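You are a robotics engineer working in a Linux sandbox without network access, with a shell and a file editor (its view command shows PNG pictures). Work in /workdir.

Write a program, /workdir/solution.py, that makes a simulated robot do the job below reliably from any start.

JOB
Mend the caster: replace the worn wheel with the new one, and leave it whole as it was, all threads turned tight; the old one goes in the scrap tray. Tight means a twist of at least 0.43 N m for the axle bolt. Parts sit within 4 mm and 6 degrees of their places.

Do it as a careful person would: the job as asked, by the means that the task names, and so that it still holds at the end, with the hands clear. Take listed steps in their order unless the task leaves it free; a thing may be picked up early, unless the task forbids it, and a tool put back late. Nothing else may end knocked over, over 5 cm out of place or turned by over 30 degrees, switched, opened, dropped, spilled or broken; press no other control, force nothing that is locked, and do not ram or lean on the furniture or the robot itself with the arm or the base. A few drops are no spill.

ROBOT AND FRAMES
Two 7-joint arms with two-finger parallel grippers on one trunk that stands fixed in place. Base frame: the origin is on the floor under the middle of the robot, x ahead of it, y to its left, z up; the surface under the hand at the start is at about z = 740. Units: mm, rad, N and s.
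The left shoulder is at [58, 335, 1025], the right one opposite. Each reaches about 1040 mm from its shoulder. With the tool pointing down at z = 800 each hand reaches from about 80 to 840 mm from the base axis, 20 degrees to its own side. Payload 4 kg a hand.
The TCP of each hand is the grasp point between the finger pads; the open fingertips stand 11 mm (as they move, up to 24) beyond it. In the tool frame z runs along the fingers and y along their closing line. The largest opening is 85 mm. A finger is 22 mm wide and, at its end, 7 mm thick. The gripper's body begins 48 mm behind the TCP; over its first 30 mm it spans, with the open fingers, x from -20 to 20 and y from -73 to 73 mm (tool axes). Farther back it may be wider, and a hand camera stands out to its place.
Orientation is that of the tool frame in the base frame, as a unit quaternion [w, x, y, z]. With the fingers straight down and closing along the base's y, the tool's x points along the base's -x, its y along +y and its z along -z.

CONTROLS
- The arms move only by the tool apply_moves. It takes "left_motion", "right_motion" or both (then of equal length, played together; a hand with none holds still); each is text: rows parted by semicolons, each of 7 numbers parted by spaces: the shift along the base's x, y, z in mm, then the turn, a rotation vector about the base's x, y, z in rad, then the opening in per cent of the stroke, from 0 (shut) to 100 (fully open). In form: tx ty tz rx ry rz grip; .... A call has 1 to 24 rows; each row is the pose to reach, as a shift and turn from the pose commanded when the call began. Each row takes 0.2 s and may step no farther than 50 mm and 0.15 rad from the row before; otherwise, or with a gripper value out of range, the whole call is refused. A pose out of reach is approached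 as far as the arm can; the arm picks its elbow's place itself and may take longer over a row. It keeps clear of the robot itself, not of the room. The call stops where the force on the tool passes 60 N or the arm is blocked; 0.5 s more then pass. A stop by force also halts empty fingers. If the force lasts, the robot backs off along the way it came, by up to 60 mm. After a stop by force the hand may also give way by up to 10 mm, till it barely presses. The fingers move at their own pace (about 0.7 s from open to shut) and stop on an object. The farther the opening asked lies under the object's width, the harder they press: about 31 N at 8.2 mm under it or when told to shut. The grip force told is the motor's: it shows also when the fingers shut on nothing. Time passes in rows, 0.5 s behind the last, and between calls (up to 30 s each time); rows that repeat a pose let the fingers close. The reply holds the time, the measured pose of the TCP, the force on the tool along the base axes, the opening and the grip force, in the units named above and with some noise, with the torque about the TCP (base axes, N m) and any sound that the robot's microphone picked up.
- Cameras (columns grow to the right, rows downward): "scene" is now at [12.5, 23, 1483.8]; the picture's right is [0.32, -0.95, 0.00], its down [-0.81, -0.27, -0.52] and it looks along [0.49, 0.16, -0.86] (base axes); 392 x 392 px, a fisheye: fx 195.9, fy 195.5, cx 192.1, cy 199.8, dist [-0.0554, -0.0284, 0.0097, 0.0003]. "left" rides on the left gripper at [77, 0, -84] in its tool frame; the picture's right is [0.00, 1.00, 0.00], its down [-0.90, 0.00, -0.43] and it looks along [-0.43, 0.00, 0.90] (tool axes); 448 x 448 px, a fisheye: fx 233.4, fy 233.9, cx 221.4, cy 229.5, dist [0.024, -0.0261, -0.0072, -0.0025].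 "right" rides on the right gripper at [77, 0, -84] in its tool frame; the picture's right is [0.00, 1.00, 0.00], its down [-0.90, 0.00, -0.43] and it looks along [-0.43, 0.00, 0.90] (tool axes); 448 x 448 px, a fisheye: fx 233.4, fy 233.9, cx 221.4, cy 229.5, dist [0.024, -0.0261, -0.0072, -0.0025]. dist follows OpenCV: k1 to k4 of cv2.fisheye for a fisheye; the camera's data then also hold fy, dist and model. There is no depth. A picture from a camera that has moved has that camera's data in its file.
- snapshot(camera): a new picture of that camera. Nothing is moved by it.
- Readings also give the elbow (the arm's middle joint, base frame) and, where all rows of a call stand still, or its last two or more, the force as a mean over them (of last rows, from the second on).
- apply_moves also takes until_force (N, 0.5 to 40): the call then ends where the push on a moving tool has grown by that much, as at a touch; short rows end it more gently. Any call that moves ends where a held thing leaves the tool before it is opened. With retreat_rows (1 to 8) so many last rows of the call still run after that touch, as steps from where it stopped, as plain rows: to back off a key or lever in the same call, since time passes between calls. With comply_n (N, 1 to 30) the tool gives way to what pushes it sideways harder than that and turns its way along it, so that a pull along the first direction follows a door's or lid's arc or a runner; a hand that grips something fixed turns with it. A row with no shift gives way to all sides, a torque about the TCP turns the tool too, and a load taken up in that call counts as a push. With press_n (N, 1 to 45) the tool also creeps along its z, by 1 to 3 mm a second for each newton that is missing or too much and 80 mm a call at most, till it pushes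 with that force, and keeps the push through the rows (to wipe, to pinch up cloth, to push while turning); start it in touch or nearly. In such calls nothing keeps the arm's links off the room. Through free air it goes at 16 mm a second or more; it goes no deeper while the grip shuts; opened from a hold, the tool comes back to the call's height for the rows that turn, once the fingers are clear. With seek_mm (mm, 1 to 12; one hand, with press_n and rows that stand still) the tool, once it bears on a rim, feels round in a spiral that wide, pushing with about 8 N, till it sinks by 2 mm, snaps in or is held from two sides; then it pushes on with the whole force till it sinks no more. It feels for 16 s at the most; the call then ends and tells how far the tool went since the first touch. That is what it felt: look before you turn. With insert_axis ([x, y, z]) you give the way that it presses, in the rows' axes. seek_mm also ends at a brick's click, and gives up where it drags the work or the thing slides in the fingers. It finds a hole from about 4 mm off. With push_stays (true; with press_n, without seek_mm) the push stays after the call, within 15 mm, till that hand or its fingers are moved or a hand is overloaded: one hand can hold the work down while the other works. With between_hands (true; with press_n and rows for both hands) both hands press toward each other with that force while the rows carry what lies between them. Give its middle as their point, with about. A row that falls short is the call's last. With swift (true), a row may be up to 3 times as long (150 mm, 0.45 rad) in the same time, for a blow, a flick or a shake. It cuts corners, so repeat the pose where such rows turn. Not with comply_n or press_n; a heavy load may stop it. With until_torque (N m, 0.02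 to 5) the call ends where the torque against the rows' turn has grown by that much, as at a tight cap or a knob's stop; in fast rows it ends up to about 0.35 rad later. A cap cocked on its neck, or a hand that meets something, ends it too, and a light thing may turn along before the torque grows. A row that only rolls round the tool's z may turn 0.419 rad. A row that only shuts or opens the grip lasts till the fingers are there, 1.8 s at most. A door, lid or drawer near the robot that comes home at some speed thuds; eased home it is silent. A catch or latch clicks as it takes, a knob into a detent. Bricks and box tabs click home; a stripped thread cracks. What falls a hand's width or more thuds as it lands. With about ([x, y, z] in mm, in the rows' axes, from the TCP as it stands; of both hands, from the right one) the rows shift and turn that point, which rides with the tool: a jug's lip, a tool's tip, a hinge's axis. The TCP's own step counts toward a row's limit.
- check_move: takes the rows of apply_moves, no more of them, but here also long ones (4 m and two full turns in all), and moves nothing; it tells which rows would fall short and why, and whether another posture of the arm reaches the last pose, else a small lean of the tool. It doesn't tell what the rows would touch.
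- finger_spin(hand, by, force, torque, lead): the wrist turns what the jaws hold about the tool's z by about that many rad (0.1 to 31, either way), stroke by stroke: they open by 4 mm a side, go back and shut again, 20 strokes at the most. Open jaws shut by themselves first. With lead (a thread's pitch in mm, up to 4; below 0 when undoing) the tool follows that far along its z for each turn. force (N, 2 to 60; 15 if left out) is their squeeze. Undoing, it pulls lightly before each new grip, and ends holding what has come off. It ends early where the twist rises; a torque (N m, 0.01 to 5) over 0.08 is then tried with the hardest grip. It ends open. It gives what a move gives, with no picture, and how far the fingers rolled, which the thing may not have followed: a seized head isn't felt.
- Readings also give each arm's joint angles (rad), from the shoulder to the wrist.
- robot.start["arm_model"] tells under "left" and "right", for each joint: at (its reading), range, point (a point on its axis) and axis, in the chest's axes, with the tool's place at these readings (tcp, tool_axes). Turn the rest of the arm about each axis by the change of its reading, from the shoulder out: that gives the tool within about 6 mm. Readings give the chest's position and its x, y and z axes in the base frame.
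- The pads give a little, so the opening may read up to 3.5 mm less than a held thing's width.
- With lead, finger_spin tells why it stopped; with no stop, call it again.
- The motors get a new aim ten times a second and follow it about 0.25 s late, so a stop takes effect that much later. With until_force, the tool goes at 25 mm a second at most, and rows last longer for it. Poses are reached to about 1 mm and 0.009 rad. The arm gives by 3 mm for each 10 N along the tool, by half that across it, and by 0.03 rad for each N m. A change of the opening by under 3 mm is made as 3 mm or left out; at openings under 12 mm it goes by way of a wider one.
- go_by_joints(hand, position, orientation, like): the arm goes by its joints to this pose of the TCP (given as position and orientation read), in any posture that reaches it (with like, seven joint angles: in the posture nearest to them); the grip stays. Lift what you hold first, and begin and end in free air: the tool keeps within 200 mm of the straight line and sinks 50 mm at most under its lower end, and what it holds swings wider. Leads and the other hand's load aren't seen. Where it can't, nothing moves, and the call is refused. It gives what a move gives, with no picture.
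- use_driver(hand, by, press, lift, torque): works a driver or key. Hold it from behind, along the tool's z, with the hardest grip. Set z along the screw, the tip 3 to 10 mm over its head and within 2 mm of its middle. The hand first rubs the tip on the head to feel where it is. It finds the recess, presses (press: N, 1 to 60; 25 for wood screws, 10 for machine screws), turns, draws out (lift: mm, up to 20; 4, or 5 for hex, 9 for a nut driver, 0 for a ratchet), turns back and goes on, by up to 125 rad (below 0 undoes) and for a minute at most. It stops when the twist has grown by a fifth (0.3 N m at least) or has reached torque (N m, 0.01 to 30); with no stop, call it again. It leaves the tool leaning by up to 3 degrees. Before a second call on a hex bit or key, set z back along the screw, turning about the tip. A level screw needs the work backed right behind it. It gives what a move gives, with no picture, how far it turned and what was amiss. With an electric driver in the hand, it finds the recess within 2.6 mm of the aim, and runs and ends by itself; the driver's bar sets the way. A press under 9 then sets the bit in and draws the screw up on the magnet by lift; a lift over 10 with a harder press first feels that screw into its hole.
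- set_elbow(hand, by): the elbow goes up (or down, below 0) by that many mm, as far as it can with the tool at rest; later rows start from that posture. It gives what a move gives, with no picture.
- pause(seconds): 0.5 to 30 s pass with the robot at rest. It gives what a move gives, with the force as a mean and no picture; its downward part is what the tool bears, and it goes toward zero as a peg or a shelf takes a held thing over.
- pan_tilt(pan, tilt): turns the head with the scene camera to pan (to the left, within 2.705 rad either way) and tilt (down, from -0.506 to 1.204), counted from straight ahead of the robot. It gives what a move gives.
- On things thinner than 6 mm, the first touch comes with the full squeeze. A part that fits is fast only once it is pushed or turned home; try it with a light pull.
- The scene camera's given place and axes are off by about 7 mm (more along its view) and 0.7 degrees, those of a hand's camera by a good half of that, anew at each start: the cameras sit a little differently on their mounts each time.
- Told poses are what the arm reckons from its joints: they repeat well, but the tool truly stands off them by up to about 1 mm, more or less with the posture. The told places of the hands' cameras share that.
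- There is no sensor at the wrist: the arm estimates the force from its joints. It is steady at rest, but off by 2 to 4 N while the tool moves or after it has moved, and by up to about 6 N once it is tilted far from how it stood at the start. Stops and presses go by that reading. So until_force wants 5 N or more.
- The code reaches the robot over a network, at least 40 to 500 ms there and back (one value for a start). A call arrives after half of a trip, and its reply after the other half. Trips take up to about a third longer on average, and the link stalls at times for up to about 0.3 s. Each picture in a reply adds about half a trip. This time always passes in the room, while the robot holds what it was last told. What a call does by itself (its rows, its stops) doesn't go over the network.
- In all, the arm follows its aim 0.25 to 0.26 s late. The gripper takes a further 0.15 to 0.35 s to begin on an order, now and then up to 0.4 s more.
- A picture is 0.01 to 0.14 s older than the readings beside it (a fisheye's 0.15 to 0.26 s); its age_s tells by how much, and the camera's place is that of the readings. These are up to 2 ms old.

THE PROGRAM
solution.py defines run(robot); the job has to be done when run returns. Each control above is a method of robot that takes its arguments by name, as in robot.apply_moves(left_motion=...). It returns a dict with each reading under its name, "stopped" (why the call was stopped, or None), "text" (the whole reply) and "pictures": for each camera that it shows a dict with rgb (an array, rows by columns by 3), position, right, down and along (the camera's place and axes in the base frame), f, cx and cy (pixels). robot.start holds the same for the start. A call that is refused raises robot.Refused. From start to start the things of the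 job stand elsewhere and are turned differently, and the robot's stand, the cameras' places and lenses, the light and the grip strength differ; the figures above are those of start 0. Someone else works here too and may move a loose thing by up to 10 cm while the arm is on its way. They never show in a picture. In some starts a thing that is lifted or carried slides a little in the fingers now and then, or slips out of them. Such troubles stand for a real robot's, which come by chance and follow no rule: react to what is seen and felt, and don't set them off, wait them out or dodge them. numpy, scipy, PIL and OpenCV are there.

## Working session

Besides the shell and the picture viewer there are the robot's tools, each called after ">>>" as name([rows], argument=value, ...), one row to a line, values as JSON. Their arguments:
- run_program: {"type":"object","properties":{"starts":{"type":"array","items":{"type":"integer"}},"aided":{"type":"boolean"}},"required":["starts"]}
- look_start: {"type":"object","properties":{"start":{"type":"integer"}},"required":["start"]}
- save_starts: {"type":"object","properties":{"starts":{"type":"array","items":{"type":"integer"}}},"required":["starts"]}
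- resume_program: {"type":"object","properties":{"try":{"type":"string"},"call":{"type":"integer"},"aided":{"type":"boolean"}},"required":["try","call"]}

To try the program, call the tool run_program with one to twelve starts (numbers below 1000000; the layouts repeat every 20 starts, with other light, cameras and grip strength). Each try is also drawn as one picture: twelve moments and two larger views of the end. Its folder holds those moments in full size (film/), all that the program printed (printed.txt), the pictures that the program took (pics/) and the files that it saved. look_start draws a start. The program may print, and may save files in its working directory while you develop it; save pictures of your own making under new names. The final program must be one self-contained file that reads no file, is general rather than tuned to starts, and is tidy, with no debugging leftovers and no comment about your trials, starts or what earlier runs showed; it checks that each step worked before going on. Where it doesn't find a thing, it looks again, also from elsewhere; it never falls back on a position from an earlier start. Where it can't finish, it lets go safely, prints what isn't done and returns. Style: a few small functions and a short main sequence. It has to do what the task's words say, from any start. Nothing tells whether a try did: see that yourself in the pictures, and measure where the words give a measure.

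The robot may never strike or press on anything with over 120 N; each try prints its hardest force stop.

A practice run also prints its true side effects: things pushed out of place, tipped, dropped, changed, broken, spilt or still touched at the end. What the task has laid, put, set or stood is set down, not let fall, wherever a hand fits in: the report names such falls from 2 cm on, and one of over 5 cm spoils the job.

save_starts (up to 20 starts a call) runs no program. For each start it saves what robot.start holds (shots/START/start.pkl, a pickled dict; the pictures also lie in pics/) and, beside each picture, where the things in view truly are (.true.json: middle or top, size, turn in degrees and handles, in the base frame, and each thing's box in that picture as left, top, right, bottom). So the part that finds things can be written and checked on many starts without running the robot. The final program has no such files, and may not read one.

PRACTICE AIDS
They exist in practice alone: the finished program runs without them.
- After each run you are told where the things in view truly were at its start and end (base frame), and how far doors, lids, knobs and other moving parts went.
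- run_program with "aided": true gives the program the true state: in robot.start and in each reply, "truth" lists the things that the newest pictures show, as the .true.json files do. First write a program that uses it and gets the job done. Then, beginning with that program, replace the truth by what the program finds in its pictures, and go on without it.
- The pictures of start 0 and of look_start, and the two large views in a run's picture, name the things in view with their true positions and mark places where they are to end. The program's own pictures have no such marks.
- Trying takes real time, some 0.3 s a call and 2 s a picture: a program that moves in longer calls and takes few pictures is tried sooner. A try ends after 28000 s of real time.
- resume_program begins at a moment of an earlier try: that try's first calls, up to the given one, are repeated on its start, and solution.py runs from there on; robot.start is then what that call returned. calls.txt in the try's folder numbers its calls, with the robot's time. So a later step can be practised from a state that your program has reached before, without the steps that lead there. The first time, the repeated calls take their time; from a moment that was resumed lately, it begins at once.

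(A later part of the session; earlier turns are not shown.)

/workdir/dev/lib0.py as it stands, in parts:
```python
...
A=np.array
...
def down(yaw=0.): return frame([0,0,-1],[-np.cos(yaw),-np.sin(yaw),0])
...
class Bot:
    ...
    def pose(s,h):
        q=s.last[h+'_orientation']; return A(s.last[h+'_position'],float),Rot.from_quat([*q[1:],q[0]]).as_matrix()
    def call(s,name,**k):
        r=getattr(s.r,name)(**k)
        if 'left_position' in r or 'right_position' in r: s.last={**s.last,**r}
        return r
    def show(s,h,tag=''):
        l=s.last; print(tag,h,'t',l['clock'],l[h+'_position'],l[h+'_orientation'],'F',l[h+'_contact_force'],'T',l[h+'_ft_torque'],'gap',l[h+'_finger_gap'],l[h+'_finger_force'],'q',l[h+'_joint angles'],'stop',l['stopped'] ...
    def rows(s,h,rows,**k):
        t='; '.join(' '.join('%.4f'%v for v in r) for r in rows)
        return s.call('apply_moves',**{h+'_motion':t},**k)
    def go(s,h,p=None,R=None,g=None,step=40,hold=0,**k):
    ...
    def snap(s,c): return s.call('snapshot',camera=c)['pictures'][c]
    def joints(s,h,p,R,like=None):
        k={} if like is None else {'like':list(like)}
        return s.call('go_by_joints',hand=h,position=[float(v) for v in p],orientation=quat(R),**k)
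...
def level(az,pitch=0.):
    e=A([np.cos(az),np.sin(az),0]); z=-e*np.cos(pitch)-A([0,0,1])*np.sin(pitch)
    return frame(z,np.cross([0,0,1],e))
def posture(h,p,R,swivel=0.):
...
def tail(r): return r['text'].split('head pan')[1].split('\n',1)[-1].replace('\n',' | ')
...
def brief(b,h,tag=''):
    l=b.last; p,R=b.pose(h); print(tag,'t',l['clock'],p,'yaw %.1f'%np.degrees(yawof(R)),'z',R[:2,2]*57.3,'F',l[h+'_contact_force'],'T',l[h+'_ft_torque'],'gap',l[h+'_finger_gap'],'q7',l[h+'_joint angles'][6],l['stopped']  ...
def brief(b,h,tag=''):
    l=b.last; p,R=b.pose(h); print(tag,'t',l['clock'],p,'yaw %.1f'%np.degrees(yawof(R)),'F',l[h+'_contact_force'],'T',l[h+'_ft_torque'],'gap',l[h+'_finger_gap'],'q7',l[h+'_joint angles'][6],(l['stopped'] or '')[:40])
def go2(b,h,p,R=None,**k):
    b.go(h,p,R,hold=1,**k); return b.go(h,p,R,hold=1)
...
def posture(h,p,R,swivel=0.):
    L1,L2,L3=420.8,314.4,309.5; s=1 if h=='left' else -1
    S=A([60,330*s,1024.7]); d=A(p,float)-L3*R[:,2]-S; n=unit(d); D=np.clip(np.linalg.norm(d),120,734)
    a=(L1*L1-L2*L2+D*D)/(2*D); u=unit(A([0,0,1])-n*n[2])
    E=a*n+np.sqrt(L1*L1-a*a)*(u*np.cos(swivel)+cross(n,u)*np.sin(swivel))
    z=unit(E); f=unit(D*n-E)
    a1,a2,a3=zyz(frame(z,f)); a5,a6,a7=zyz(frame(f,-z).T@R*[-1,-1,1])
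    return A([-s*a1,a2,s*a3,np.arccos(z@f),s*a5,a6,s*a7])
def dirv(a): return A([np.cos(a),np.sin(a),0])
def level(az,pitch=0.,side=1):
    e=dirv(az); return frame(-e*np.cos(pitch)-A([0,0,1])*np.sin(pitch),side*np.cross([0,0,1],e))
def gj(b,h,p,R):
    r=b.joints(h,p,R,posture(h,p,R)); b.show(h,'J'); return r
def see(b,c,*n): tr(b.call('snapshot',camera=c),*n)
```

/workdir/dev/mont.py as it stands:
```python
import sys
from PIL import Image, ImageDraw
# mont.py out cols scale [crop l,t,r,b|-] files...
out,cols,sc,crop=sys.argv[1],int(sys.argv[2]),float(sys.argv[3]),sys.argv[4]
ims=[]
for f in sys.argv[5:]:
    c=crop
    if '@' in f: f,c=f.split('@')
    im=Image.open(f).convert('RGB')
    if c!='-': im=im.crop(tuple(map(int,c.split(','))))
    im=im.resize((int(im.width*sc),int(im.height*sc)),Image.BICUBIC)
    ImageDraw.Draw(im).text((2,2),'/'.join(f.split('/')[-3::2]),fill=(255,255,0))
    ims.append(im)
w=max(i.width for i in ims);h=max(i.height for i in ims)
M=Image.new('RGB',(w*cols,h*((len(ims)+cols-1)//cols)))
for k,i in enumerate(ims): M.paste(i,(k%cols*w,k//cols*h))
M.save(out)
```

View /workdir/start0/pics/000_right.png

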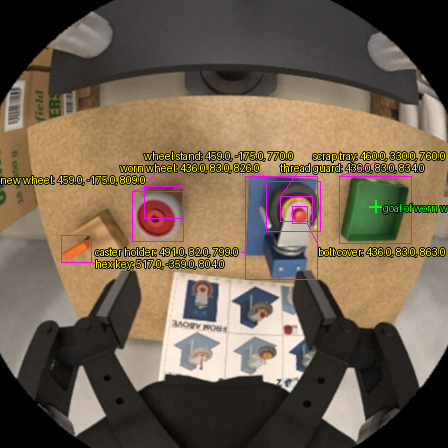

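```bash
cd /workdir && python3 dev/mont.py /tmp/m.png 3 1 - runs/015_start0/pics/{185_left,191_left,194_right,197_right,198_left,199_scene}.png; cat runs/015_start0/printed.txt | cut -c1-260 | tail -30
```

```text
J right t 288.8 [450.4, -399.9, 1049.2] [0.0, 0.683, 0.731, 0.0] F [-1.3, 0.3, -1.4] T [-0.04, -0.29, 0.0] gap 85.0 0.1 q [-0.169, 0.22, 0.016, 1.599, -0.003, 1.323, 1.826] stop None
J left t 294.8 [419.8, 149.7, 1050.3] [0.0, 1.0, 0.001, -0.001] F [-0.8, 0.6, 0.0] T [-0.24, -0.15, 0.07] gap 42.9 0.1 q [0.438, 0.236, -0.03, 1.574, 0.007, 1.333, -0.471] stop None
[array([ 1.4 ,  1.31, -0.  ,  1.65,  1.13,  1.65, -1.41]), array([ 1.4 ,  1.31, -0.  ,  1.65,  1.13,  1.65,  1.74])]
J left t 298.6 [353.6, 25.7, 926.0] [-0.626, 0.628, -0.327, 0.327] F [-0.9, -1.8, -1.6] T [0.39, 0.44, 0.74] gap 42.9 0.1 q [1.499, 1.086, 0.019, 1.696, 1.066, 1.733, -1.248] stop None
 left t 301.9 [361.8, 31.1, 826.1] [0.628, -0.627, 0.326, -0.326] F [-2.0, -1.5, -1.5] T [0.32, 0.28, 0.63] gap 42.9 0.0 q [1.489, 1.314, 0.033, 1.597, 1.056, 1.66, -1.353] stop None
 t 304.7 [389.9  51.  825.9] yaw 124.6 F [-1.8, -1.8, -0.9] T [0.27, 0.32, 0.67] gap 42.9 q7 -1.391 
grip t 306.5 [390.3  50.8 826.3] yaw 124.4 F [-2.8, -2.6, 0.6] T [0.36, 0.2, 0.68] gap 26.1 q7 -1.391 
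   truth caster holder [491.0, 82.0, 799.0] yaw -90.0 tilt 0 [740.0, 858.0]
   truth worn wheel [436.0, 83.0, 826.0] yaw -90.0 tilt 0 [812.0, 840.0]
pull left t 310.6 [305.4, 51.0, 826.1] [-0.623, 0.629, -0.331, 0.327] F [-2.4, -1.3, -0.1] T [0.15, 0.5, 0.43] gap 26.1 31.1 q [1.569, 1.295, -0.03, 1.686, 0.97, 1.676, -1.454] stop None
   truth caster holder [491.0, 82.0, 799.0] yaw -90.0 tilt 0 [740.0, 858.0]
   truth thread guard [351.0, 83.0, 834.0] yaw -90.0 tilt 0 [819.0, 848.0]
   truth worn wheel [351.0, 83.0, 826.0] yaw -90.0 tilt 0 [811.0, 840.0]
 right t 314.7 [352.1, 82.8, 957.1] [0.001, 0.965, 0.261, 0.0] F [-3.3, -1.5, 0.6] T [0.12, -0.4, -0.07] gap 72.5 0.0 q [0.878, 0.543, -0.124, 1.421, 0.07, 1.182, -0.483] stop None
   truth thread guard [351.0, 82.0, 834.0] yaw -90.0 tilt 0 [819.0, 848.0]
   truth worn wheel [352.0, 83.0, 825.0] yaw -90.0 tilt 0 [811.0, 840.0]
 t 318.7 [351.4  82.2 861.1] yaw -150.3 F [-0.5, -0.6, -1.6] T [-0.05, -0.03, -0.13] gap 72.5 q7 -0.501 
grip t 320.6 [351.4  82.2 861.1] yaw -150.3 F [-0.5, -0.6, -1.5] T [-0.06, -0.04, -0.14] gap 56.2 q7 -0.499 
   truth thread guard [351.0, 82.0, 833.0] yaw -90.0 tilt 0 [819.0, 848.0]
   truth worn wheel [352.0, 83.0, 825.0] yaw -90.0 tilt 0 [811.0, 840.0]
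```

View /tmp/m.png

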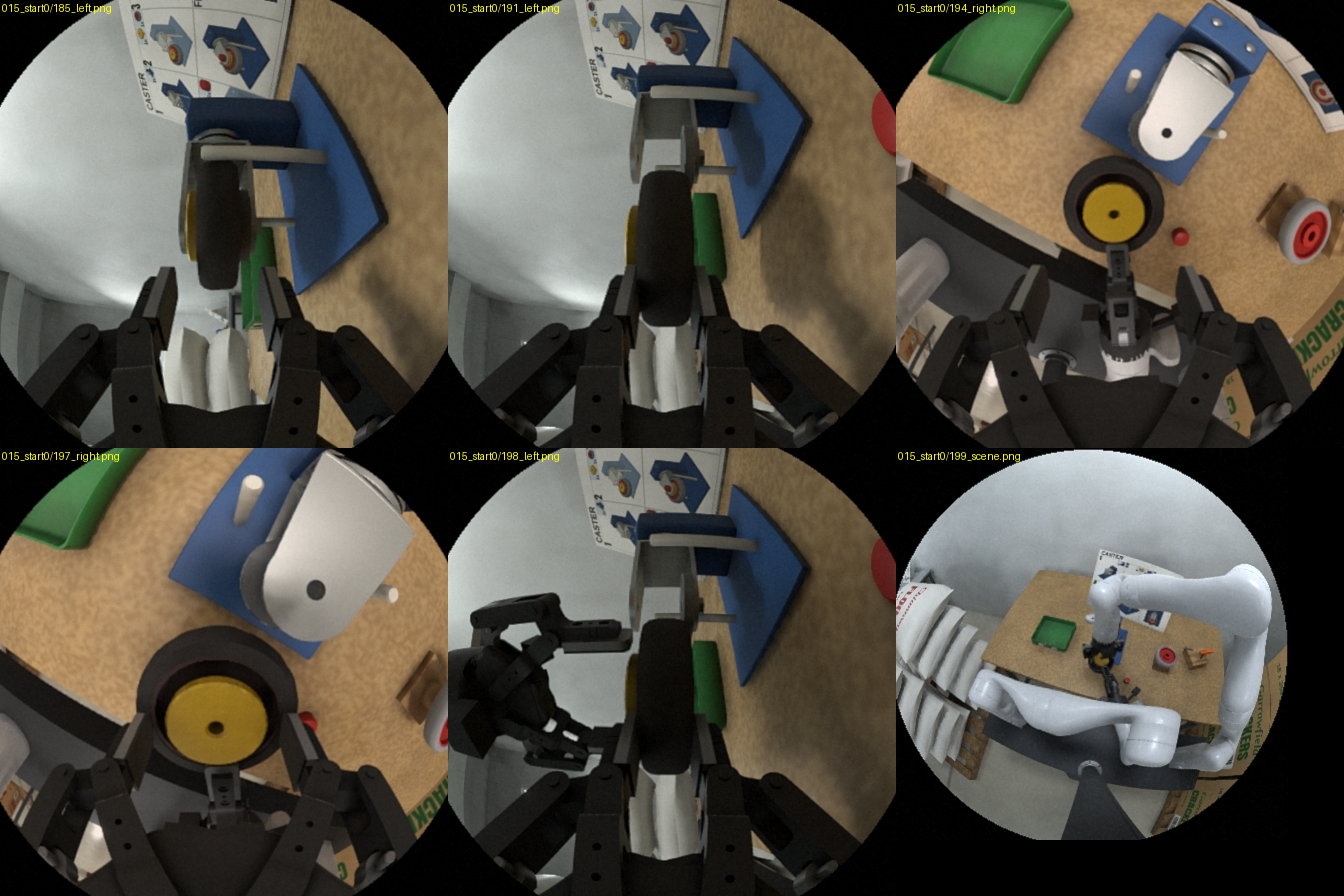

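```bash
cd /workdir && cat > dev/e5.py <<'EOF'
def run(robot):
    b=Bot(robot); b.last=b.call('pause',seconds=0.5); b.grip={'left':0,'right':0}
    h='right'; p,R=b.pose(h)
    for dz in (3,6,12,30):
        b.go(h,p+[0,0,dz],hold=2); brief(b,h,'lift'); 
    see(b,'left','worn','guard')
    b.go(h,[459,-175,890],hold=1); see(b,h,'guard','new wheel'); 
    go2(b,h,[459,-175,870]); see(b,h,'guard','new wheel'); brief(b,h)
    b.go(h,[459,-175,842],step=3,until_force=6); brief(b,h,'in'); see(b,h,'guard','new wheel')
    b.go(h,g=85); b.go(h,[459,-175,960]); see(b,h,'guard','new wheel')
    gj(b,h,A([450,-400,1050]),down(-1.5))
    h='left'; p,R=b.pose(h)
    b.go(h,p+[0,0,90])
    az=np.radians(215); R=level(az,np.radians(40),1); c=A([460,330,744.])
    tip=c-dirv(az)*50; p=tip+dirv(az)*72+[0,0,79]
    print(posture(h,p,R))
    b.go(h,[p[0]-60,p[1]-60,920],R); b.go(h,p+[0,0,25],R,hold=1); b.show(h); see(b,h,'worn','tray')
    b.go(h,p+[0,0,-5],R,step=3,until_force=5); brief(b,h,'touch'); see(b,h,'worn','tray'); b.snap('scene')
    for g in (45,60,75,90,100):
        b.go(h,g=g); brief(b,h,'open'); see(b,h,'worn')
    b.go(h,b.pose(h)[0]-R[:,2]*60); see(b,h,'worn','tray')
EOF
cat dev/lib0.py dev/e5.py > solution.py
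```

```text
(no output)
```

>>> resume_program(try="015_start0", call=159, aided=true)

```text
start 0: the program ran to its end; ended at 359 s after 36 calls; force stops 0; side effects: none; picture: runs/016_start0/film.png
truly, at the start (base frame, mm): caster holder middle [491.0, 82.0, 799.0], turned -90.0 degrees; new wheel middle [459.0, -175.0, 809.0], turned -93.0 degrees; thread guard middle [436.0, 83.0, 834.0], turned -90.0 degrees; bolt cover middle [436.0, 83.0, 863.0], turned -90.0 degrees; worn wheel middle [436.0, 83.0, 826.0], turned -90.0 degrees; scrap tray top [460.0, 330.0, 744.0], turned -90.0 degrees; scrap tray middle [460.0, 330.0, 760.0], turned -90.0 degrees; wheel stand middle [459.0, -175.0, 770.0], turned -93.0 degrees; hex key middle [517.0, -359.0, 804.0], turned -65.0 degrees
truly, at the end (base frame, mm): caster holder middle [491.0, 82.0, 799.0], turned -90.0 degrees; new wheel middle [459.0, -175.0, 809.0], turned -93.0 degrees; thread guard middle [464.0, -179.0, 832.0], turned -100.0 degrees; axle bolt middle [544.0, -295.0, 793.0], turned 0.0 degrees; bolt cover middle [336.0, -37.0, 749.0], turned -90.0 degrees; worn wheel middle [462.0, 329.0, 758.0], turned -89.0 degrees; scrap tray top [461.0, 330.0, 744.0], turned -90.0 degrees; scrap tray middle [461.0, 330.0, 760.0], turned -90.0 degrees; hex key middle [516.0, -360.0, 804.0], turned -65.0 degrees; tool block middle [531.0, -343.0, 765.0], turned -65.0 degrees; wheel stand middle [459.0, -175.0, 770.0], turned -93.0 degrees; leaflet middle [759.0, 26.0, 873.0], turned -98.0 degrees
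] yaw -90.0 tilt 0 [828.0, 856.0]
 t 330.9 [ 459.2 -174.6  869.8] yaw -150.3 F [-1.9, -1.1, 0.1] T [0.14, -0.22, -0.05] gap 56.2 q7 0.091 
in t 332.5 [ 458.2 -174.9  864.7] yaw -150.3 F [-1.1, 0.0, 0.6] T [-0.05, -0.15, 0.0] gap 56.2 q7 0.089 stopped in row 5 (right hand): the force
   truth new wheel [459.0, -175.0, 809.0] yaw -93.0 tilt 0 [795.0, 823.0]
   truth thread guard [458.0, -175.0, 837.0] yaw -90.0 tilt 0 [823.0, 851.0]
   truth new wheel [459.0, -175.0, 809.0] yaw -93.0 tilt 0 [795.0, 823.0]
   truth thread guard [464.0, -179.0, 832.0] yaw -100.0 tilt 43 [795.0, 868.0]
J right t 340.9 [449.6, -400.5, 1050.1] [-0.001, 0.683, 0.73, 0.0] F [-0.6, -0.7, 0.4] T [0.11, -0.04, -0.04] gap 72.9 0.1 q [-0.209, 0.22, -0.033, 1.595, 0.005, 1.328, 1.812] stop None
[ 0.67  0.75 -0.    2.54  1.97  0.92 -1.75]
 left t 346.9 [441.8, 318.2, 848.7] [-0.373, 0.805, -0.417, 0.196] F [-0.7, -1.6, -2.2] T [0.18, 0.13, 0.32] gap 26.1 31.4 q [0.389, 0.682, -0.37, 2.531, 1.831, 1.101, -1.548] stop None
   truth worn wheel [477.0, 343.0, 812.0] yaw -83.0 tilt 40 [757.0, 868.0]
   truth scrap tray [460.0, 330.0, 760.0] yaw -90.0 tilt 0 [740.0, 780.0]
touch t 350.2 [441.6 317.1 821.4] yaw 125.2 F [-2.8, -1.4, -2.7] T [0.33, -0.09, 0.33] gap 26.1 q7 -1.642 stopped in row 11 (left hand): the force
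   truth worn wheel [477.0, 342.0, 785.0] yaw -83.0 tilt 39 [730.0, 841.0]
   truth scrap tray [460.0, 330.0, 760.0] yaw -90.0 tilt 0 [740.0, 780.0]
open t 351.8 [441.7 317.  821.3] yaw 125.2 F [-1.4, -0.6, -1.6] T [0.24, -0.05, 0.32] gap 38.6 q7 -1.625 
   truth worn wheel [475.0, 340.0, 783.0] yaw -85.0 tilt 36 [731.0, 835.0]
open t 353.1 [441.7 317.1 821.2] yaw 125.2 F [-1.3, -0.6, -1.7] T [0.25, -0.05, 0.32] gap 50.7 q7 -1.625 
   truth worn wheel [473.0, 338.0, 781.0] yaw -86.0 tilt 32 [732.0, 830.0]
open t 354.3 [441.7 317.1 821. ] yaw 125.1 F [-1.2, -0.7, -1.6] T [0.23, -0.02, 0.33] gap 64.0 q7 -1.627 
   truth worn wheel [470.0, 337.0, 779.0] yaw -87.0 tilt 29 [733.0, 825.0]
open t 355.6 [441.7 317.2 820.8] yaw 125.1 F [-1.3, -0.6, -1.8] T [0.25, -0.05, 0.32] gap 76.8 q7 -1.627 
   truth worn wheel [468.0, 335.0, 777.0] yaw -88.0 tilt 25 [735.0, 819.0]
open t 356.7 [442.  317.1 821.6] yaw 125.1 F [-1.5, -1.1, -0.9] T [0.2, 0.06, 0.31] gap 85.0 q7 -1.625 
   truth worn wheel [467.0, 334.0, 775.0] yaw -88.0 tilt 23 [735.0, 815.0]
   truth worn wheel [462.0, 329.0, 758.0] yaw -89.0 tilt 0 [744.0, 772.0]
   truth scrap tray [461.0, 330.0, 760.0] yaw -90.0 tilt 0 [740.0, 780.0]
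```

```bash
cd /workdir && head -16 runs/016_start0/printed.txt | cut -c1-200; ls runs/016_start0/pics | grep png | head -9 | tr '\n' ' '; python3 dev/mont.py /tmp/m.png 3 1 - $(ls runs/016_start0/pics/*.png | head -6)
```

```text
lift t 323.0 [351.4  82.3 864.3] yaw -150.3 F [-0.8, -0.6, 0.6] T [-0.04, -0.01, -0.13] gap 56.2 q7 -0.499 
lift t 324.1 [351.4  82.4 867.2] yaw -150.3 F [-0.8, -0.3, 0.8] T [-0.05, -0.13, -0.08] gap 56.2 q7 -0.499 
lift t 325.3 [351.2  81.9 872.6] yaw -150.3 F [-1.4, 0.8, -0.5] T [-0.23, -0.21, -0.06] gap 56.2 q7 -0.497 
lift t 326.4 [351.6  83.3 891.4] yaw -150.3 F [-2.8, -0.8, -0.6] T [0.07, -0.36, -0.04] gap 56.2 q7 -0.496 
   truth thread guard [352.0, 83.0, 864.0] yaw -90.0 tilt 0 [849.0, 878.0]
   truth worn wheel [352.0, 83.0, 826.0] yaw -90.0 tilt 0 [811.0, 840.0]
   truth new wheel [459.0, -175.0, 809.0] yaw -93.0 tilt 0 [795.0, 823.0]
   truth thread guard [459.0, -175.0, 862.0] yaw -90.0 tilt 0 [848.0, 876.0]
   truth new wheel [459.0, -175.0, 809.0] yaw -93.0 tilt 0 [795.0, 823.0]
   truth thread guard [459.0, -174.0, 842.0] yaw -90.0 tilt 0 [828.0, 856.0]
 t 330.9 [ 459.2 -174.6  869.8] yaw -150.3 F [-1.9, -1.1, 0.1] T [0.14, -0.22, -0.05] gap 56.2 q7 0.091 
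in t 332.5 [ 458.2 -174.9  864.7] yaw -150.3 F [-1.1, 0.0, 0.6] T [-0.05, -0.15, 0.0] gap 56.2 q7 0.089 stopped in row 5 (right hand): the force
   truth new wheel [459.0, -175.0, 809.0] yaw -93.0 tilt 0 [795.0, 823.0]
   truth thread guard [458.0, -175.0, 837.0] yaw -90.0 tilt 0 [823.0, 851.0]
   truth new wheel [459.0, -175.0, 809.0] yaw -93.0 tilt 0 [795.0, 823.0]
   truth thread guard [464.0, -179.0, 832.0] yaw -100.0 tilt 43 [795.0, 868.0]
203_left.png 209_left.png 211_right.png 214_right.png 217_right.png 220_right.png 225_left.png 228_left.png 229_scene.png 
```

View /tmp/m.png

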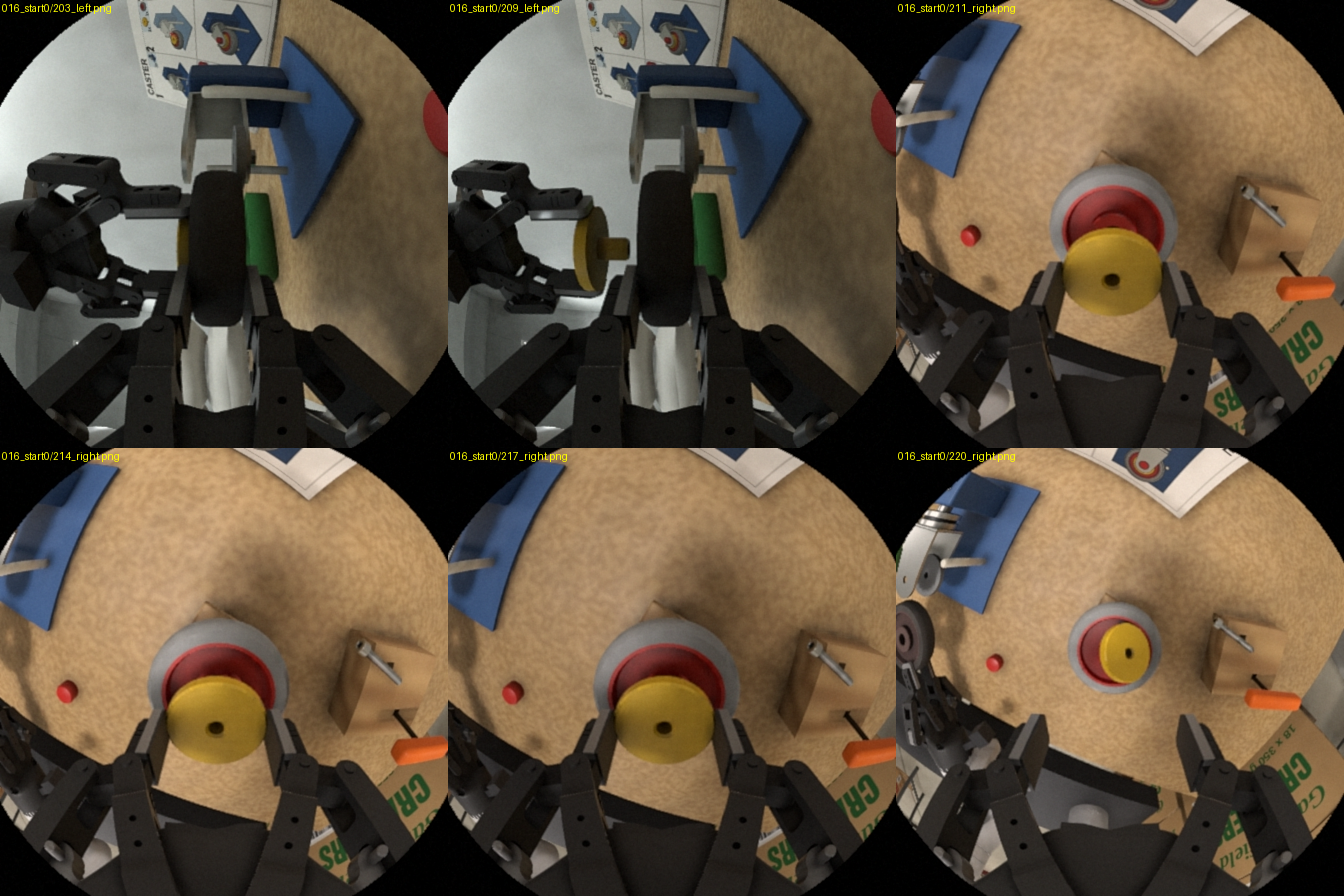

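```bash
cd /workdir && sed -n 160,175p runs/016_start0/calls.txt | tr '\n' ';'; cat > dev/e5.py <<'EOF'
def run(robot):
    b=Bot(robot); b.last=b.call('pause',seconds=0.5); b.grip={'left':0,'right':0}
    h='right'
    for off in ([1,0],[0,-1.5],[-2,2],[0,3.5],[0,0]):
        c=A([459.,-175,0])+[*off,0]
        go2(b,h,c+[0,0,869]); 
        b.go(h,c+[0,0,850],step=3,until_force=5); brief(b,h,'in %s'%off)
        r=b.rows(h,[[0]*7]*3,press_n=6,seek_mm=5); brief(b,h,'seek'); print('   ',tail(r)[-250:]); see(b,h,'guard','new wheel')
        b.rows(h,[[0,0,z,0,0,0,0] for z in (10,20,30,30)])
EOF
cat dev/lib0.py dev/e5.py > solution.py
```

```text
160 321.8 s pause;161 323.0 s apply_moves;162 324.1 s apply_moves;163 325.3 s apply_moves;164 326.4 s apply_moves;165 326.5 s snapshot;166 328.9 s apply_moves;167 328.9 s snapshot;168 329.9 s apply_moves;169 330.9 s apply_moves;170 330.9 s snapshot;171 332.5 s apply_moves;172 332.6 s snapshot;173 333.8 s apply_moves;174 335.1 s apply_moves;175 335.2 s snapshot;
```

>>> resume_program(try="016_start0", call=167, aided=true)

```text
start 0: the program ran to its end; ended at 407 s after 31 calls; force stops 0; side effects: caster worn is still touched; caster guard is still touched; picture: runs/017_start0/film.png
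truly, at the start (base frame, mm): caster holder middle [491.0, 82.0, 799.0], turned -90.0 degrees; new wheel middle [459.0, -175.0, 809.0], turned -93.0 degrees; thread guard middle [436.0, 83.0, 834.0], turned -90.0 degrees; bolt cover middle [436.0, 83.0, 863.0], turned -90.0 degrees; worn wheel middle [436.0, 83.0, 826.0], turned -90.0 degrees; scrap tray top [460.0, 330.0, 744.0], turned -90.0 degrees; scrap tray middle [460.0, 330.0, 760.0], turned -90.0 degrees; wheel stand middle [459.0, -175.0, 770.0], turned -93.0 degrees; hex key middle [517.0, -359.0, 804.0], turned -65.0 degrees
truly, at the end (base frame, mm): caster holder middle [491.0, 82.0, 799.0], turned -90.0 degrees; new wheel middle [452.0, -165.0, 809.0], turned -100.0 degrees; thread guard middle [456.0, -187.0, 865.0], turned -103.0 degrees; axle bolt middle [544.0, -295.0, 793.0], turned 0.0 degrees; bolt cover middle [336.0, -37.0, 749.0], turned -90.0 degrees; worn wheel middle [351.0, 83.0, 823.0], turned -90.0 degrees; scrap tray top [460.0, 330.0, 744.0], turned -90.0 degrees; wheel stand middle [451.0, -166.0, 770.0], turned -94.0 degrees; hex key middle [516.0, -360.0, 804.0], turned -65.0 degrees; tool block middle [531.0, -343.0, 765.0], turned -65.0 degrees; scrap tray middle [460.0, 330.0, 760.0], turned -90.0 degrees; leaflet middle [759.0, 26.0, 873.0], turned -98.0 degrees
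t hand): the force
seek t 339.3 [ 456.4 -176.5  844.1] yaw -150.2 F [-0.6, -0.2, 3.4] T [-0.2, -0.05, 0.04] gap 55.8 q7 0.087 stopped in row 3 (right hand): it sank a
    stopped in row 3 (right hand): it sank and bears again, or is held from two sides; the commanded pose is now the measured one
   truth new wheel [457.0, -176.0, 809.0] yaw -93.0 tilt 0 [795.0, 823.0]
   truth thread guard [456.0, -176.0, 817.0] yaw -97.0 tilt 0 [803.0, 831.0]
in [0, -1.5] t 344.1 [ 458.2 -176.2  864.3] yaw -150.2 F [0.9, -0.5, 0.8] T [0.07, 0.18, 0.03] gap 55.8 q7 0.093 stopped in row 4 (right hand): the force
seek t 350.2 [ 454.8 -175.7  844.3] yaw -150.2 F [-2.8, -0.9, 0.1] T [0.08, -0.41, -0.02] gap 55.8 q7 0.084 stopped in row 3 (right hand): it sank a
    stopped in row 3 (right hand): it sank and bears again, or is held from two sides; the commanded pose is now the measured one
   truth new wheel [455.0, -175.0, 809.0] yaw -93.0 tilt 0 [795.0, 823.0]
   truth thread guard [455.0, -175.0, 817.0] yaw -97.0 tilt 0 [803.0, 831.0]
in [-2, 2] t 355.1 [ 456.5 -173.5  864.1] yaw -150.2 F [-2.1, 0.7, 0.1] T [-0.12, -0.26, 0.11] gap 55.8 q7 0.084 stopped in row 5 (right hand): the force
seek t 361.7 [ 452.6 -174.1  844. ] yaw -150.2 F [-0.9, -0.4, 0.3] T [-0.05, 0.03, 0.05] gap 55.8 q7 0.075 stopped in row 3 (right hand): it sank a
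    stopped in row 3 (right hand): it sank and bears again, or is held from two sides; the commanded pose is now the measured one
   truth new wheel [453.0, -173.0, 809.0] yaw -93.0 tilt 0 [795.0, 823.0]
   truth thread guard [453.0, -174.0, 817.0] yaw -97.0 tilt 0 [803.0, 831.0]
in [0, 3.5] t 366.5 [ 459.  -171.8  863.8] yaw -150.2 F [-1.6, -0.8, 0.3] T [0.05, -0.19, -0.04] gap 55.8 q7 0.08 stopped in row 4 (right hand): the force
seek t 383.8 [ 458.9 -177.7  862.9] yaw -150.2 F [0.6, -1.7, 6.6] T [-0.03, -0.37, 0.08] gap 55.4 q7 0.093 
    , tilt: [0.323, 1.026]
   truth new wheel [452.0, -169.0, 809.0] yaw -96.0 tilt 0 [795.0, 823.0]
   truth thread guard [459.0, -178.0, 837.0] yaw -99.0 tilt 0 [823.0, 851.0]
in [0, 0] t 388.8 [ 459.1 -175.3  862.9] yaw -150.2 F [-1.2, -0.3, -0.5] T [0.01, -0.26, -0.05] gap 55.4 q7 0.091 stopped in row 5 (right hand): the force
seek t 405.9 [ 458.2 -185.4  862.6] yaw -150.2 F [-0.3, 0.3, 5.4] T [0.24, -0.26, -0.03] gap 55.0 q7 0.113 
    , tilt: [0.323, 1.026]
   truth new wheel [452.0, -168.0, 812.0] yaw -100.0 tilt 10 [787.0, 836.0]
   truth thread guard [458.0, -185.0, 838.0] yaw -103.0 tilt 1 [823.0, 853.0]
```

```bash
cd /workdir && sed -n 168,175p runs/017_start0/calls.txt | tr '\n' ';'; cat >> dev/lib0.py <<'EOF'
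def get(b,c,n):
    t=[t for t in b.call('snapshot',camera=c)['truth'] if t['name']==n and 'centre' in t]
    return A(t[0]['centre']) if t else None
EOF
cat > dev/e6.py <<'EOF'
def run(robot):
    b=Bot(robot); b.last=b.call('pause',seconds=0.5); b.grip={'left':0,'right':0}
    h='right'; b.go(h,g=85); b.go(h,[457,-176,960]); see(b,h,'guard','new wheel'); w=get(b,h,'new wheel')
    b.joints(h,A([500,-450,1050]),down(-1.5),posture(h,A([500,-450,1050]),down(-1.5)))
    h='left'; p,R=b.pose(h)
    b.go(h,p+[0,0,90])
    az=np.radians(215); R=level(az,np.radians(40),1); c=A([460,330,744.])
    tip=c-dirv(az)*50; p=tip+dirv(az)*72+[0,0,79]
    b.go(h,[p[0]-60,p[1]-60,920],R); b.go(h,p+[0,0,15],R,hold=1)
    b.go(h,p+[0,0,-5],R,step=3,until_force=5); b.go(h,g=100)
    b.go(h,b.pose(h)[0]-R[:,2]*60); b.go(h,b.pose(h)[0]+[0,0,80],g=58)
    R=level(np.radians(175),0.1,1); p=w-R[:,2]*56
    print(posture(h,p,R))
    b.joints(h,p-R[:,2]*40+[0,0,120],R,posture(h,p,R)); b.show(h)
    go2(b,h,p-R[:,2]*40,R,step=20); b.snap(h); brief(b,h); go2(b,h,p,R,step=10); brief(b,h); b.snap(h)
    b.go(h,g=0); brief(b,h,'grip'); see(b,h,'new wheel','guard','stand')
    b.go(h,p+[0,0,25],step=8); R=level(np.radians(175),0,1); b.go(h,p+[0,0,50],R); see(b,h,'new wheel','guard','stand')
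    R=level(np.radians(210),0,1); ax=A([436,83,826.]); f=dirv(np.pi)
    at=lambda d,dz:ax+f*d+[0,0,dz]-R[:,2]*56
    b.go(h,at(110,30)-[0,100,0],level(np.radians(195),0,1)); b.go(h,at(100,30),R); go2(b,h,at(90,4),R); b.show(h); see(b,h,'new wheel','guard')
    go2(b,h,at(57,4),R,step=8); brief(b,h); see(b,h,'new wheel','guard')
    b.go(h,at(57,-4),R,step=2,until_force=5); brief(b,h,'down'); see(b,h,'new wheel','guard')
    go2(b,h,at(57,1.5),R); brief(b,h); see(b,h,'new wheel','guard')
    b.go(h,at(-4,1.5),R,step=4,until_force=6); brief(b,h,'in'); see(b,h,'new wheel','guard','holder')
EOF
cat dev/lib0.py dev/e6.py > solution.py
```

```text
168 330.0 s pause;169 331.2 s apply_moves;170 332.1 s apply_moves;171 333.3 s apply_moves;172 339.3 s apply_moves;173 339.4 s snapshot;174 340.8 s apply_moves;175 341.8 s apply_moves;
```

>>> resume_program(try="017_start0", call=172, aided=true)

```text
start 0: the program crashed; ended at 361 s after 14 calls; force stops 0; side effects: none; picture: runs/018_start0/film.png
truly, at the start (base frame, mm): caster holder middle [491.0, 82.0, 799.0], turned -90.0 degrees; new wheel middle [459.0, -175.0, 809.0], turned -93.0 degrees; thread guard middle [436.0, 83.0, 834.0], turned -90.0 degrees; bolt cover middle [436.0, 83.0, 863.0], turned -90.0 degrees; worn wheel middle [436.0, 83.0, 826.0], turned -90.0 degrees; scrap tray top [460.0, 330.0, 744.0], turned -90.0 degrees; scrap tray middle [460.0, 330.0, 760.0], turned -90.0 degrees; wheel stand middle [459.0, -175.0, 770.0], turned -93.0 degrees; hex key middle [517.0, -359.0, 804.0], turned -65.0 degrees
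truly, at the end (base frame, mm): caster holder middle [491.0, 82.0, 799.0], turned -90.0 degrees; new wheel middle [457.0, -176.0, 809.0], turned -93.0 degrees; thread guard middle [456.0, -176.0, 817.0], turned -97.0 degrees; axle bolt middle [544.0, -295.0, 793.0], turned 0.0 degrees; bolt cover middle [336.0, -37.0, 749.0], turned -90.0 degrees; worn wheel middle [459.0, 328.0, 758.0], turned -90.0 degrees; scrap tray middle [460.0, 330.0, 760.0], turned -90.0 degrees; hex key middle [516.0, -360.0, 804.0], turned -65.0 degrees; tool block middle [531.0, -343.0, 765.0], turned -65.0 degrees; wheel stand middle [457.0, -176.0, 770.0], turned -93.0 degrees
   truth new wheel [457.0, -176.0, 809.0] yaw -93.0 tilt 0 [795.0, 823.0]
   truth thread guard [456.0, -176.0, 817.0] yaw -97.0 tilt 0 [803.0, 831.0]
[ 1.5   1.27  0.    1.64  1.7   1.44 -1.33]
Traceback (most recent call last):
  File "solution.py", line 101, in run
    b.joints(h,p-R[:,2]*40+[0,0,120],R,posture(h,p,R)); b.show(h)
    ~~~~~~~~^^^^^^^^^^^^^^^^^^^^^^^^^^^^^^^^^^^^^^^^^^
  File "solution.py", line 39, in joints
    return s.call('go_by_joints',hand=h,position=[float(v) for v in p],orientation=quat(R),**k)
           ~~~~~~^^^^^^^^^^^^^^^^^^^^^^^^^^^^^^^^^^^^^^^^^^^^^^^^^^^^^^^^^^^^^^^^^^^^^^^^^^^^^^
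  File "solution.py", line 17, in call
    r=getattr(s.r,name)(**k)
Refused: it found no way there; nothing moved
```

```bash
cd /workdir && cat > dev/e7.py <<'EOF'
def chk(b,h,poses):
    p0,R0=b.pose(h)
    t='; '.join(' '.join('%.4f'%v for v in [*(p-p0),*Rot.from_matrix(R@R0.T).as_rotvec(),50]) for p,R in poses)
    return b.r.check_move(**{h+'_motion':t})
def run(robot):
    b=Bot(robot); b.last=b.call('pause',seconds=0.5); h='left'; b.show(h); w=A([457,-176,809.])
    for az in (145,160,175,190):
        R=level(np.radians(az),0.1,1); p=w-R[:,2]*56
        r=chk(b,h,[(A([420,100,950.]),level(np.radians(190),0.3,1)),(p-R[:,2]*40+[0,0,120],R),(p-R[:,2]*40,R),(p,R)])
        print(az,(p-R[:,2]*350).round(),{k:v for k,v in r.items() if k!='truth'})
EOF
cat dev/lib0.py dev/e7.py > solution.py; tail -3 runs/018_start0/calls.txt
```

```text
183 357.7 s apply_moves
184 359.7 s apply_moves
185 361.2 s apply_moves
```

>>> resume_program(try="018_start0", call=185, aided=true)

```text
start 0: the program ran to its end; ended at 363 s after 5 calls; force stops 0; side effects: none; picture: runs/019_start0/film.png
truly, at the start (base frame, mm): caster holder middle [491.0, 82.0, 799.0], turned -90.0 degrees; new wheel middle [459.0, -175.0, 809.0], turned -93.0 degrees; thread guard middle [436.0, 83.0, 834.0], turned -90.0 degrees; bolt cover middle [436.0, 83.0, 863.0], turned -90.0 degrees; worn wheel middle [436.0, 83.0, 826.0], turned -90.0 degrees; scrap tray top [460.0, 330.0, 744.0], turned -90.0 degrees; scrap tray middle [460.0, 330.0, 760.0], turned -90.0 degrees; wheel stand middle [459.0, -175.0, 770.0], turned -93.0 degrees; hex key middle [517.0, -359.0, 804.0], turned -65.0 degrees
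truly, at the end (base frame, mm): caster holder middle [491.0, 82.0, 799.0], turned -90.0 degrees; new wheel middle [457.0, -176.0, 809.0], turned -93.0 degrees; thread guard middle [456.0, -176.0, 817.0], turned -97.0 degrees; axle bolt middle [544.0, -295.0, 793.0], turned 0.0 degrees; bolt cover middle [336.0, -37.0, 749.0], turned -90.0 degrees; worn wheel middle [459.0, 328.0, 758.0], turned -90.0 degrees; scrap tray middle [460.0, 330.0, 760.0], turned -90.0 degrees; hex key middle [516.0, -360.0, 804.0], turned -65.0 degrees; tool block middle [531.0, -343.0, 765.0], turned -65.0 degrees; wheel stand middle [457.0, -176.0, 770.0], turned -93.0 degrees
 left t 362.2 [404.2, 290.7, 939.5] [-0.375, 0.805, -0.417, 0.195] F [-2.1, -2.5, -0.7] T [0.47, 0.03, 0.27] gap 49.1 0.1 q [-0.079, 0.808, -1.447, 2.456, 1.374, 1.772, -1.279] stop None
145 [126.  56. 850.] {'stopped': None, 'text': 'every row is in reach', 'every row is in reach': '', 'pictures': {}}
160 [ 77. -38. 850.] {'stopped': None, 'text': 'every row is in reach', 'every row is in reach': '', 'pictures': {}}
175 [  55. -141.  850.] {'stopped': None, 'text': 'every row is in reach', 'every row is in reach': '', 'pictures': {}}
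190 [  59. -246.  850.] {'stopped': None, 'text': 'left hand would fall short: row 2, 3, 4 (row 2: the arm would meet the other arm; short by 31.0 mm and 0.017 rad; no clear posture reaches the last pose from here; it does with the tool turned by [0.017, -0.192, -0.192] rad about the base axes)', 'left hand would fall short': 'row 2, 3, 4 (row 2: the arm would meet the other arm; short by 31.0 mm and 0.017 rad; no clear posture reaches the last pose from here; it does with the tool turned by [0.017, -0.192, -0.192] rad about the base axes)', 'pictures': {}}
```

```bash
cd /workdir && cat > dev/e6.py <<'EOF'
def run(robot):
    b=Bot(robot); b.last=b.call('pause',seconds=0.5); b.grip={'left':58,'right':85}
    h='left'; w=A([457,-176,809.])
    b.go(h,[450,100,980],level(np.radians(190),0.5,1)); b.show(h)
    b.call('set_elbow',hand=h,by=300); b.show(h); print(b.last['left_elbow'])
    R=level(np.radians(170),0.1,1); p=w-R[:,2]*56
    print(posture(h,p,R))
    b.go(h,p-R[:,2]*40+[0,0,100],R); b.show(h)
    go2(b,h,p-R[:,2]*40,R,step=20); b.snap(h); brief(b,h); go2(b,h,p,R,step=10); brief(b,h); b.snap(h)
    b.go(h,g=0); brief(b,h,'grip'); see(b,h,'new wheel','guard','stand')
    b.go(h,p+[0,0,25],step=8); R=level(np.radians(170),0,1); b.go(h,p+[0,0,50],R); see(b,h,'new wheel','guard','stand')
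    R=level(np.radians(210),0,1); ax=A([436,83,826.]); f=dirv(np.pi)
    at=lambda d,dz:ax+f*d+[0,0,dz]-R[:,2]*56
    b.go(h,at(110,30)-[0,100,0],level(np.radians(195),0,1)); b.go(h,at(100,30),R); go2(b,h,at(90,4),R); b.show(h); see(b,h,'new wheel','guard')
    go2(b,h,at(57,4),R,step=8); brief(b,h); see(b,h,'new wheel','guard')
    b.go(h,at(57,-4),R,step=2,until_force=5); brief(b,h,'down'); see(b,h,'new wheel','guard')
    go2(b,h,at(57,1.5),R); brief(b,h); see(b,h,'new wheel','guard')
    b.go(h,at(-4,1.5),R,step=4,until_force=6); brief(b,h,'in'); see(b,h,'new wheel','guard','holder')
EOF
cat dev/lib0.py dev/e6.py > solution.py
```

```text
(no output)
```

>>> resume_program(try="018_start0", call=185, aided=true)

```text
start 0: the program ran to its end; ended at 394 s after 30 calls; force stops 0; side effects: caster wheel is still touched; picture: runs/020_start0/film.png
truly, at the start (base frame, mm): caster holder middle [491.0, 82.0, 799.0], turned -90.0 degrees; new wheel middle [459.0, -175.0, 809.0], turned -93.0 degrees; thread guard middle [436.0, 83.0, 834.0], turned -90.0 degrees; bolt cover middle [436.0, 83.0, 863.0], turned -90.0 degrees; worn wheel middle [436.0, 83.0, 826.0], turned -90.0 degrees; scrap tray top [460.0, 330.0, 744.0], turned -90.0 degrees; scrap tray middle [460.0, 330.0, 760.0], turned -90.0 degrees; wheel stand middle [459.0, -175.0, 770.0], turned -93.0 degrees; hex key middle [517.0, -359.0, 804.0], turned -65.0 degrees
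truly, at the end (base frame, mm): caster holder middle [491.0, 82.0, 799.0], turned -90.0 degrees; new wheel middle [439.0, 83.0, 827.0], turned -52.0 degrees; thread guard middle [439.0, 82.0, 835.0], turned -56.0 degrees; axle bolt middle [544.0, -295.0, 793.0], turned 0.0 degrees; worn wheel middle [459.0, 328.0, 758.0], turned -90.0 degrees; scrap tray top [460.0, 330.0, 744.0], turned -90.0 degrees; hex key middle [516.0, -360.0, 804.0], turned -65.0 degrees; wheel stand middle [457.0, -176.0, 770.0], turned -93.0 degrees; scrap tray middle [460.0, 330.0, 760.0], turned -90.0 degrees; tool block middle [531.0, -343.0, 765.0], turned -65.0 degrees; leaflet middle [759.0, 26.0, 873.0], turned -98.0 degrees
72, 1.583, 1.237, -1.047] stop None
[195.9, 206.9, 1402.9]
[ 1.48  1.25 -0.    1.75  1.82  1.43 -1.43]
 left t 368.4 [362.7, -159.4, 917.9] [0.431, -0.477, 0.568, -0.514] F [-1.0, 0.5, -0.8] T [-0.11, 0.34, 0.38] gap 49.1 0.2 q [1.333, 1.045, -0.349, 1.868, 1.847, 1.698, -1.253] stop None
 t 371.1 [ 363.2 -159.4  819. ] yaw 79.9 F [-2.3, 1.2, -0.9] T [0.0, 0.25, 0.51] gap 49.1 q7 -1.393 
 t 373.8 [ 401.7 -166.3  814.6] yaw 79.9 F [-2.1, 0.8, -1.3] T [-0.01, -0.07, 0.53] gap 49.1 q7 -1.361 
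grip t 375.7 [ 401.5 -166.3  814.4] yaw 79.9 F [-2.2, 0.1, -1.3] T [0.01, -0.1, 0.53] gap 26.5 q7 -1.363 
   truth new wheel [458.0, -176.0, 810.0] yaw -93.0 tilt 3 [793.0, 827.0]
   truth thread guard [458.0, -176.0, 818.0] yaw -97.0 tilt 3 [802.0, 833.0]
   truth wheel stand [457.0, -176.0, 770.0] yaw -93.0 tilt 0 [740.0, 801.0]
   truth new wheel [459.0, -176.0, 866.0] yaw -93.0 tilt 3 [850.0, 882.0]
   truth thread guard [458.0, -176.0, 874.0] yaw -97.0 tilt 3 [859.0, 889.0]
   truth wheel stand [457.0, -176.0, 770.0] yaw -93.0 tilt 0 [740.0, 801.0]
 left t 382.9 [296.9, 55.1, 830.4] [0.612, -0.612, 0.355, -0.354] F [-2.4, -2.2, -2.0] T [0.0, 0.64, 0.76] gap 26.1 30.7 q [1.587, 1.29, -0.075, 1.768, 1.018, 1.677, -1.536] stop None
   truth new wheel [347.0, 84.0, 831.0] yaw -53.0 tilt 2 [815.0, 848.0]
   truth thread guard [346.0, 83.0, 839.0] yaw -57.0 tilt 2 [824.0, 855.0]
 t 385.8 [330.7  55.1 830.2] yaw 119.8 F [-1.0, -1.3, -4.0] T [0.23, 0.38, 0.67] gap 26.1 q7 -1.517 
   truth new wheel [380.0, 84.0, 832.0] yaw -53.0 tilt 2 [815.0, 848.0]
   truth thread guard [380.0, 83.0, 840.0] yaw -57.0 tilt 2 [824.0, 855.0]
down t 387.8 [331.   55.  824.3] yaw 120.4 F [-3.4, -2.3, -2.9] T [0.14, 0.57, 0.61] gap 26.1 q7 -1.518 stopped in row 5 (left hand): the force 
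   truth new wheel [380.0, 83.0, 824.0] yaw -52.0 tilt 1 [809.0, 840.0]
   truth thread guard [379.0, 82.0, 832.0] yaw -56.0 tilt 1 [818.0, 847.0]
 t 389.9 [330.8  55.4 827.6] yaw 119.8 F [-2.3, -1.6, -3.7] T [0.11, 0.42, 0.52] gap 26.1 q7 -1.515 
   truth new wheel [380.0, 83.0, 828.0] yaw -53.0 tilt 1 [813.0, 842.0]
   truth thread guard [380.0, 82.0, 836.0] yaw -56.0 tilt 1 [821.0, 850.0]
in t 393.8 [389.7  54.4 827.2] yaw 120.1 F [-8.1, -2.4, -4.3] T [0.34, 0.14, 0.63] gap 26.1 q7 -1.477 
   truth caster holder [491.0, 82.0, 799.0] yaw -90.0 tilt 0 [740.0, 858.0]
   truth new wheel [439.0, 83.0, 827.0] yaw -52.0 tilt 1 [812.0, 842.0]
   truth thread guard [439.0, 82.0, 835.0] yaw -56.0 tilt 0 [821.0, 850.0]
```

```bash
cd /workdir && cut -c1-230 runs/020_start0/printed.txt | head -22
```

```text
 left t 364.1 [449.6, 100.0, 980.2] [-0.391, 0.657, -0.555, 0.327] F [-3.6, -1.0, -1.0] T [0.05, -0.17, 0.38] gap 49.1 0.0 q [0.361, 0.747, -1.161, 2.26, 1.658, 1.717, -1.03] stop None
 left t 366.2 [449.7, 100.1, 980.4] [-0.391, 0.658, -0.555, 0.327] F [-3.6, -0.8, -1.7] T [0.05, -0.18, 0.36] gap 49.1 0.0 q [0.77, 0.459, -0.494, 2.272, 1.583, 1.237, -1.047] stop None
[195.9, 206.9, 1402.9]
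[ 1.48  1.25 -0.    1.75  1.82  1.43 -1.43]
 left t 368.4 [362.7, -159.4, 917.9] [0.431, -0.477, 0.568, -0.514] F [-1.0, 0.5, -0.8] T [-0.11, 0.34, 0.38] gap 49.1 0.2 q [1.333, 1.045, -0.349, 1.868, 1.847, 1.698, -1.253] stop None
 t 371.1 [ 363.2 -159.4  819. ] yaw 79.9 F [-2.3, 1.2, -0.9] T [0.0, 0.25, 0.51] gap 49.1 q7 -1.393 
 t 373.8 [ 401.7 -166.3  814.6] yaw 79.9 F [-2.1, 0.8, -1.3] T [-0.01, -0.07, 0.53] gap 49.1 q7 -1.361 
grip t 375.7 [ 401.5 -166.3  814.4] yaw 79.9 F [-2.2, 0.1, -1.3] T [0.01, -0.1, 0.53] gap 26.5 q7 -1.363 
   truth new wheel [458.0, -176.0, 810.0] yaw -93.0 tilt 3 [793.0, 827.0]
   truth thread guard [458.0, -176.0, 818.0] yaw -97.0 tilt 3 [802.0, 833.0]
   truth wheel stand [457.0, -176.0, 770.0] yaw -93.0 tilt 0 [740.0, 801.0]
   truth new wheel [459.0, -176.0, 866.0] yaw -93.0 tilt 3 [850.0, 882.0]
   truth thread guard [458.0, -176.0, 874.0] yaw -97.0 tilt 3 [859.0, 889.0]
   truth wheel stand [457.0, -176.0, 770.0] yaw -93.0 tilt 0 [740.0, 801.0]
 left t 382.9 [296.9, 55.1, 830.4] [0.612, -0.612, 0.355, -0.354] F [-2.4, -2.2, -2.0] T [0.0, 0.64, 0.76] gap 26.1 30.7 q [1.587, 1.29, -0.075, 1.768, 1.018, 1.677, -1.536] stop None
   truth new wheel [347.0, 84.0, 831.0] yaw -53.0 tilt 2 [815.0, 848.0]
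   truth thread guard [346.0, 83.0, 839.0] yaw -57.0 tilt 2 [824.0, 855.0]
 t 385.8 [330.7  55.1 830.2] yaw 119.8 F [-1.0, -1.3, -4.0] T [0.23, 0.38, 0.67] gap 26.1 q7 -1.517 
   truth new wheel [380.0, 84.0, 832.0] yaw -53.0 tilt 2 [815.0, 848.0]
   truth thread guard [380.0, 83.0, 840.0] yaw -57.0 tilt 2 [824.0, 855.0]
down t 387.8 [331.   55.  824.3] yaw 120.4 F [-3.4, -2.3, -2.9] T [0.14, 0.57, 0.61] gap 26.1 q7 -1.518 stopped in row 5 (left hand): the force 
   truth new wheel [380.0, 83.0, 824.0] yaw -52.0 tilt 1 [809.0, 840.0]
```

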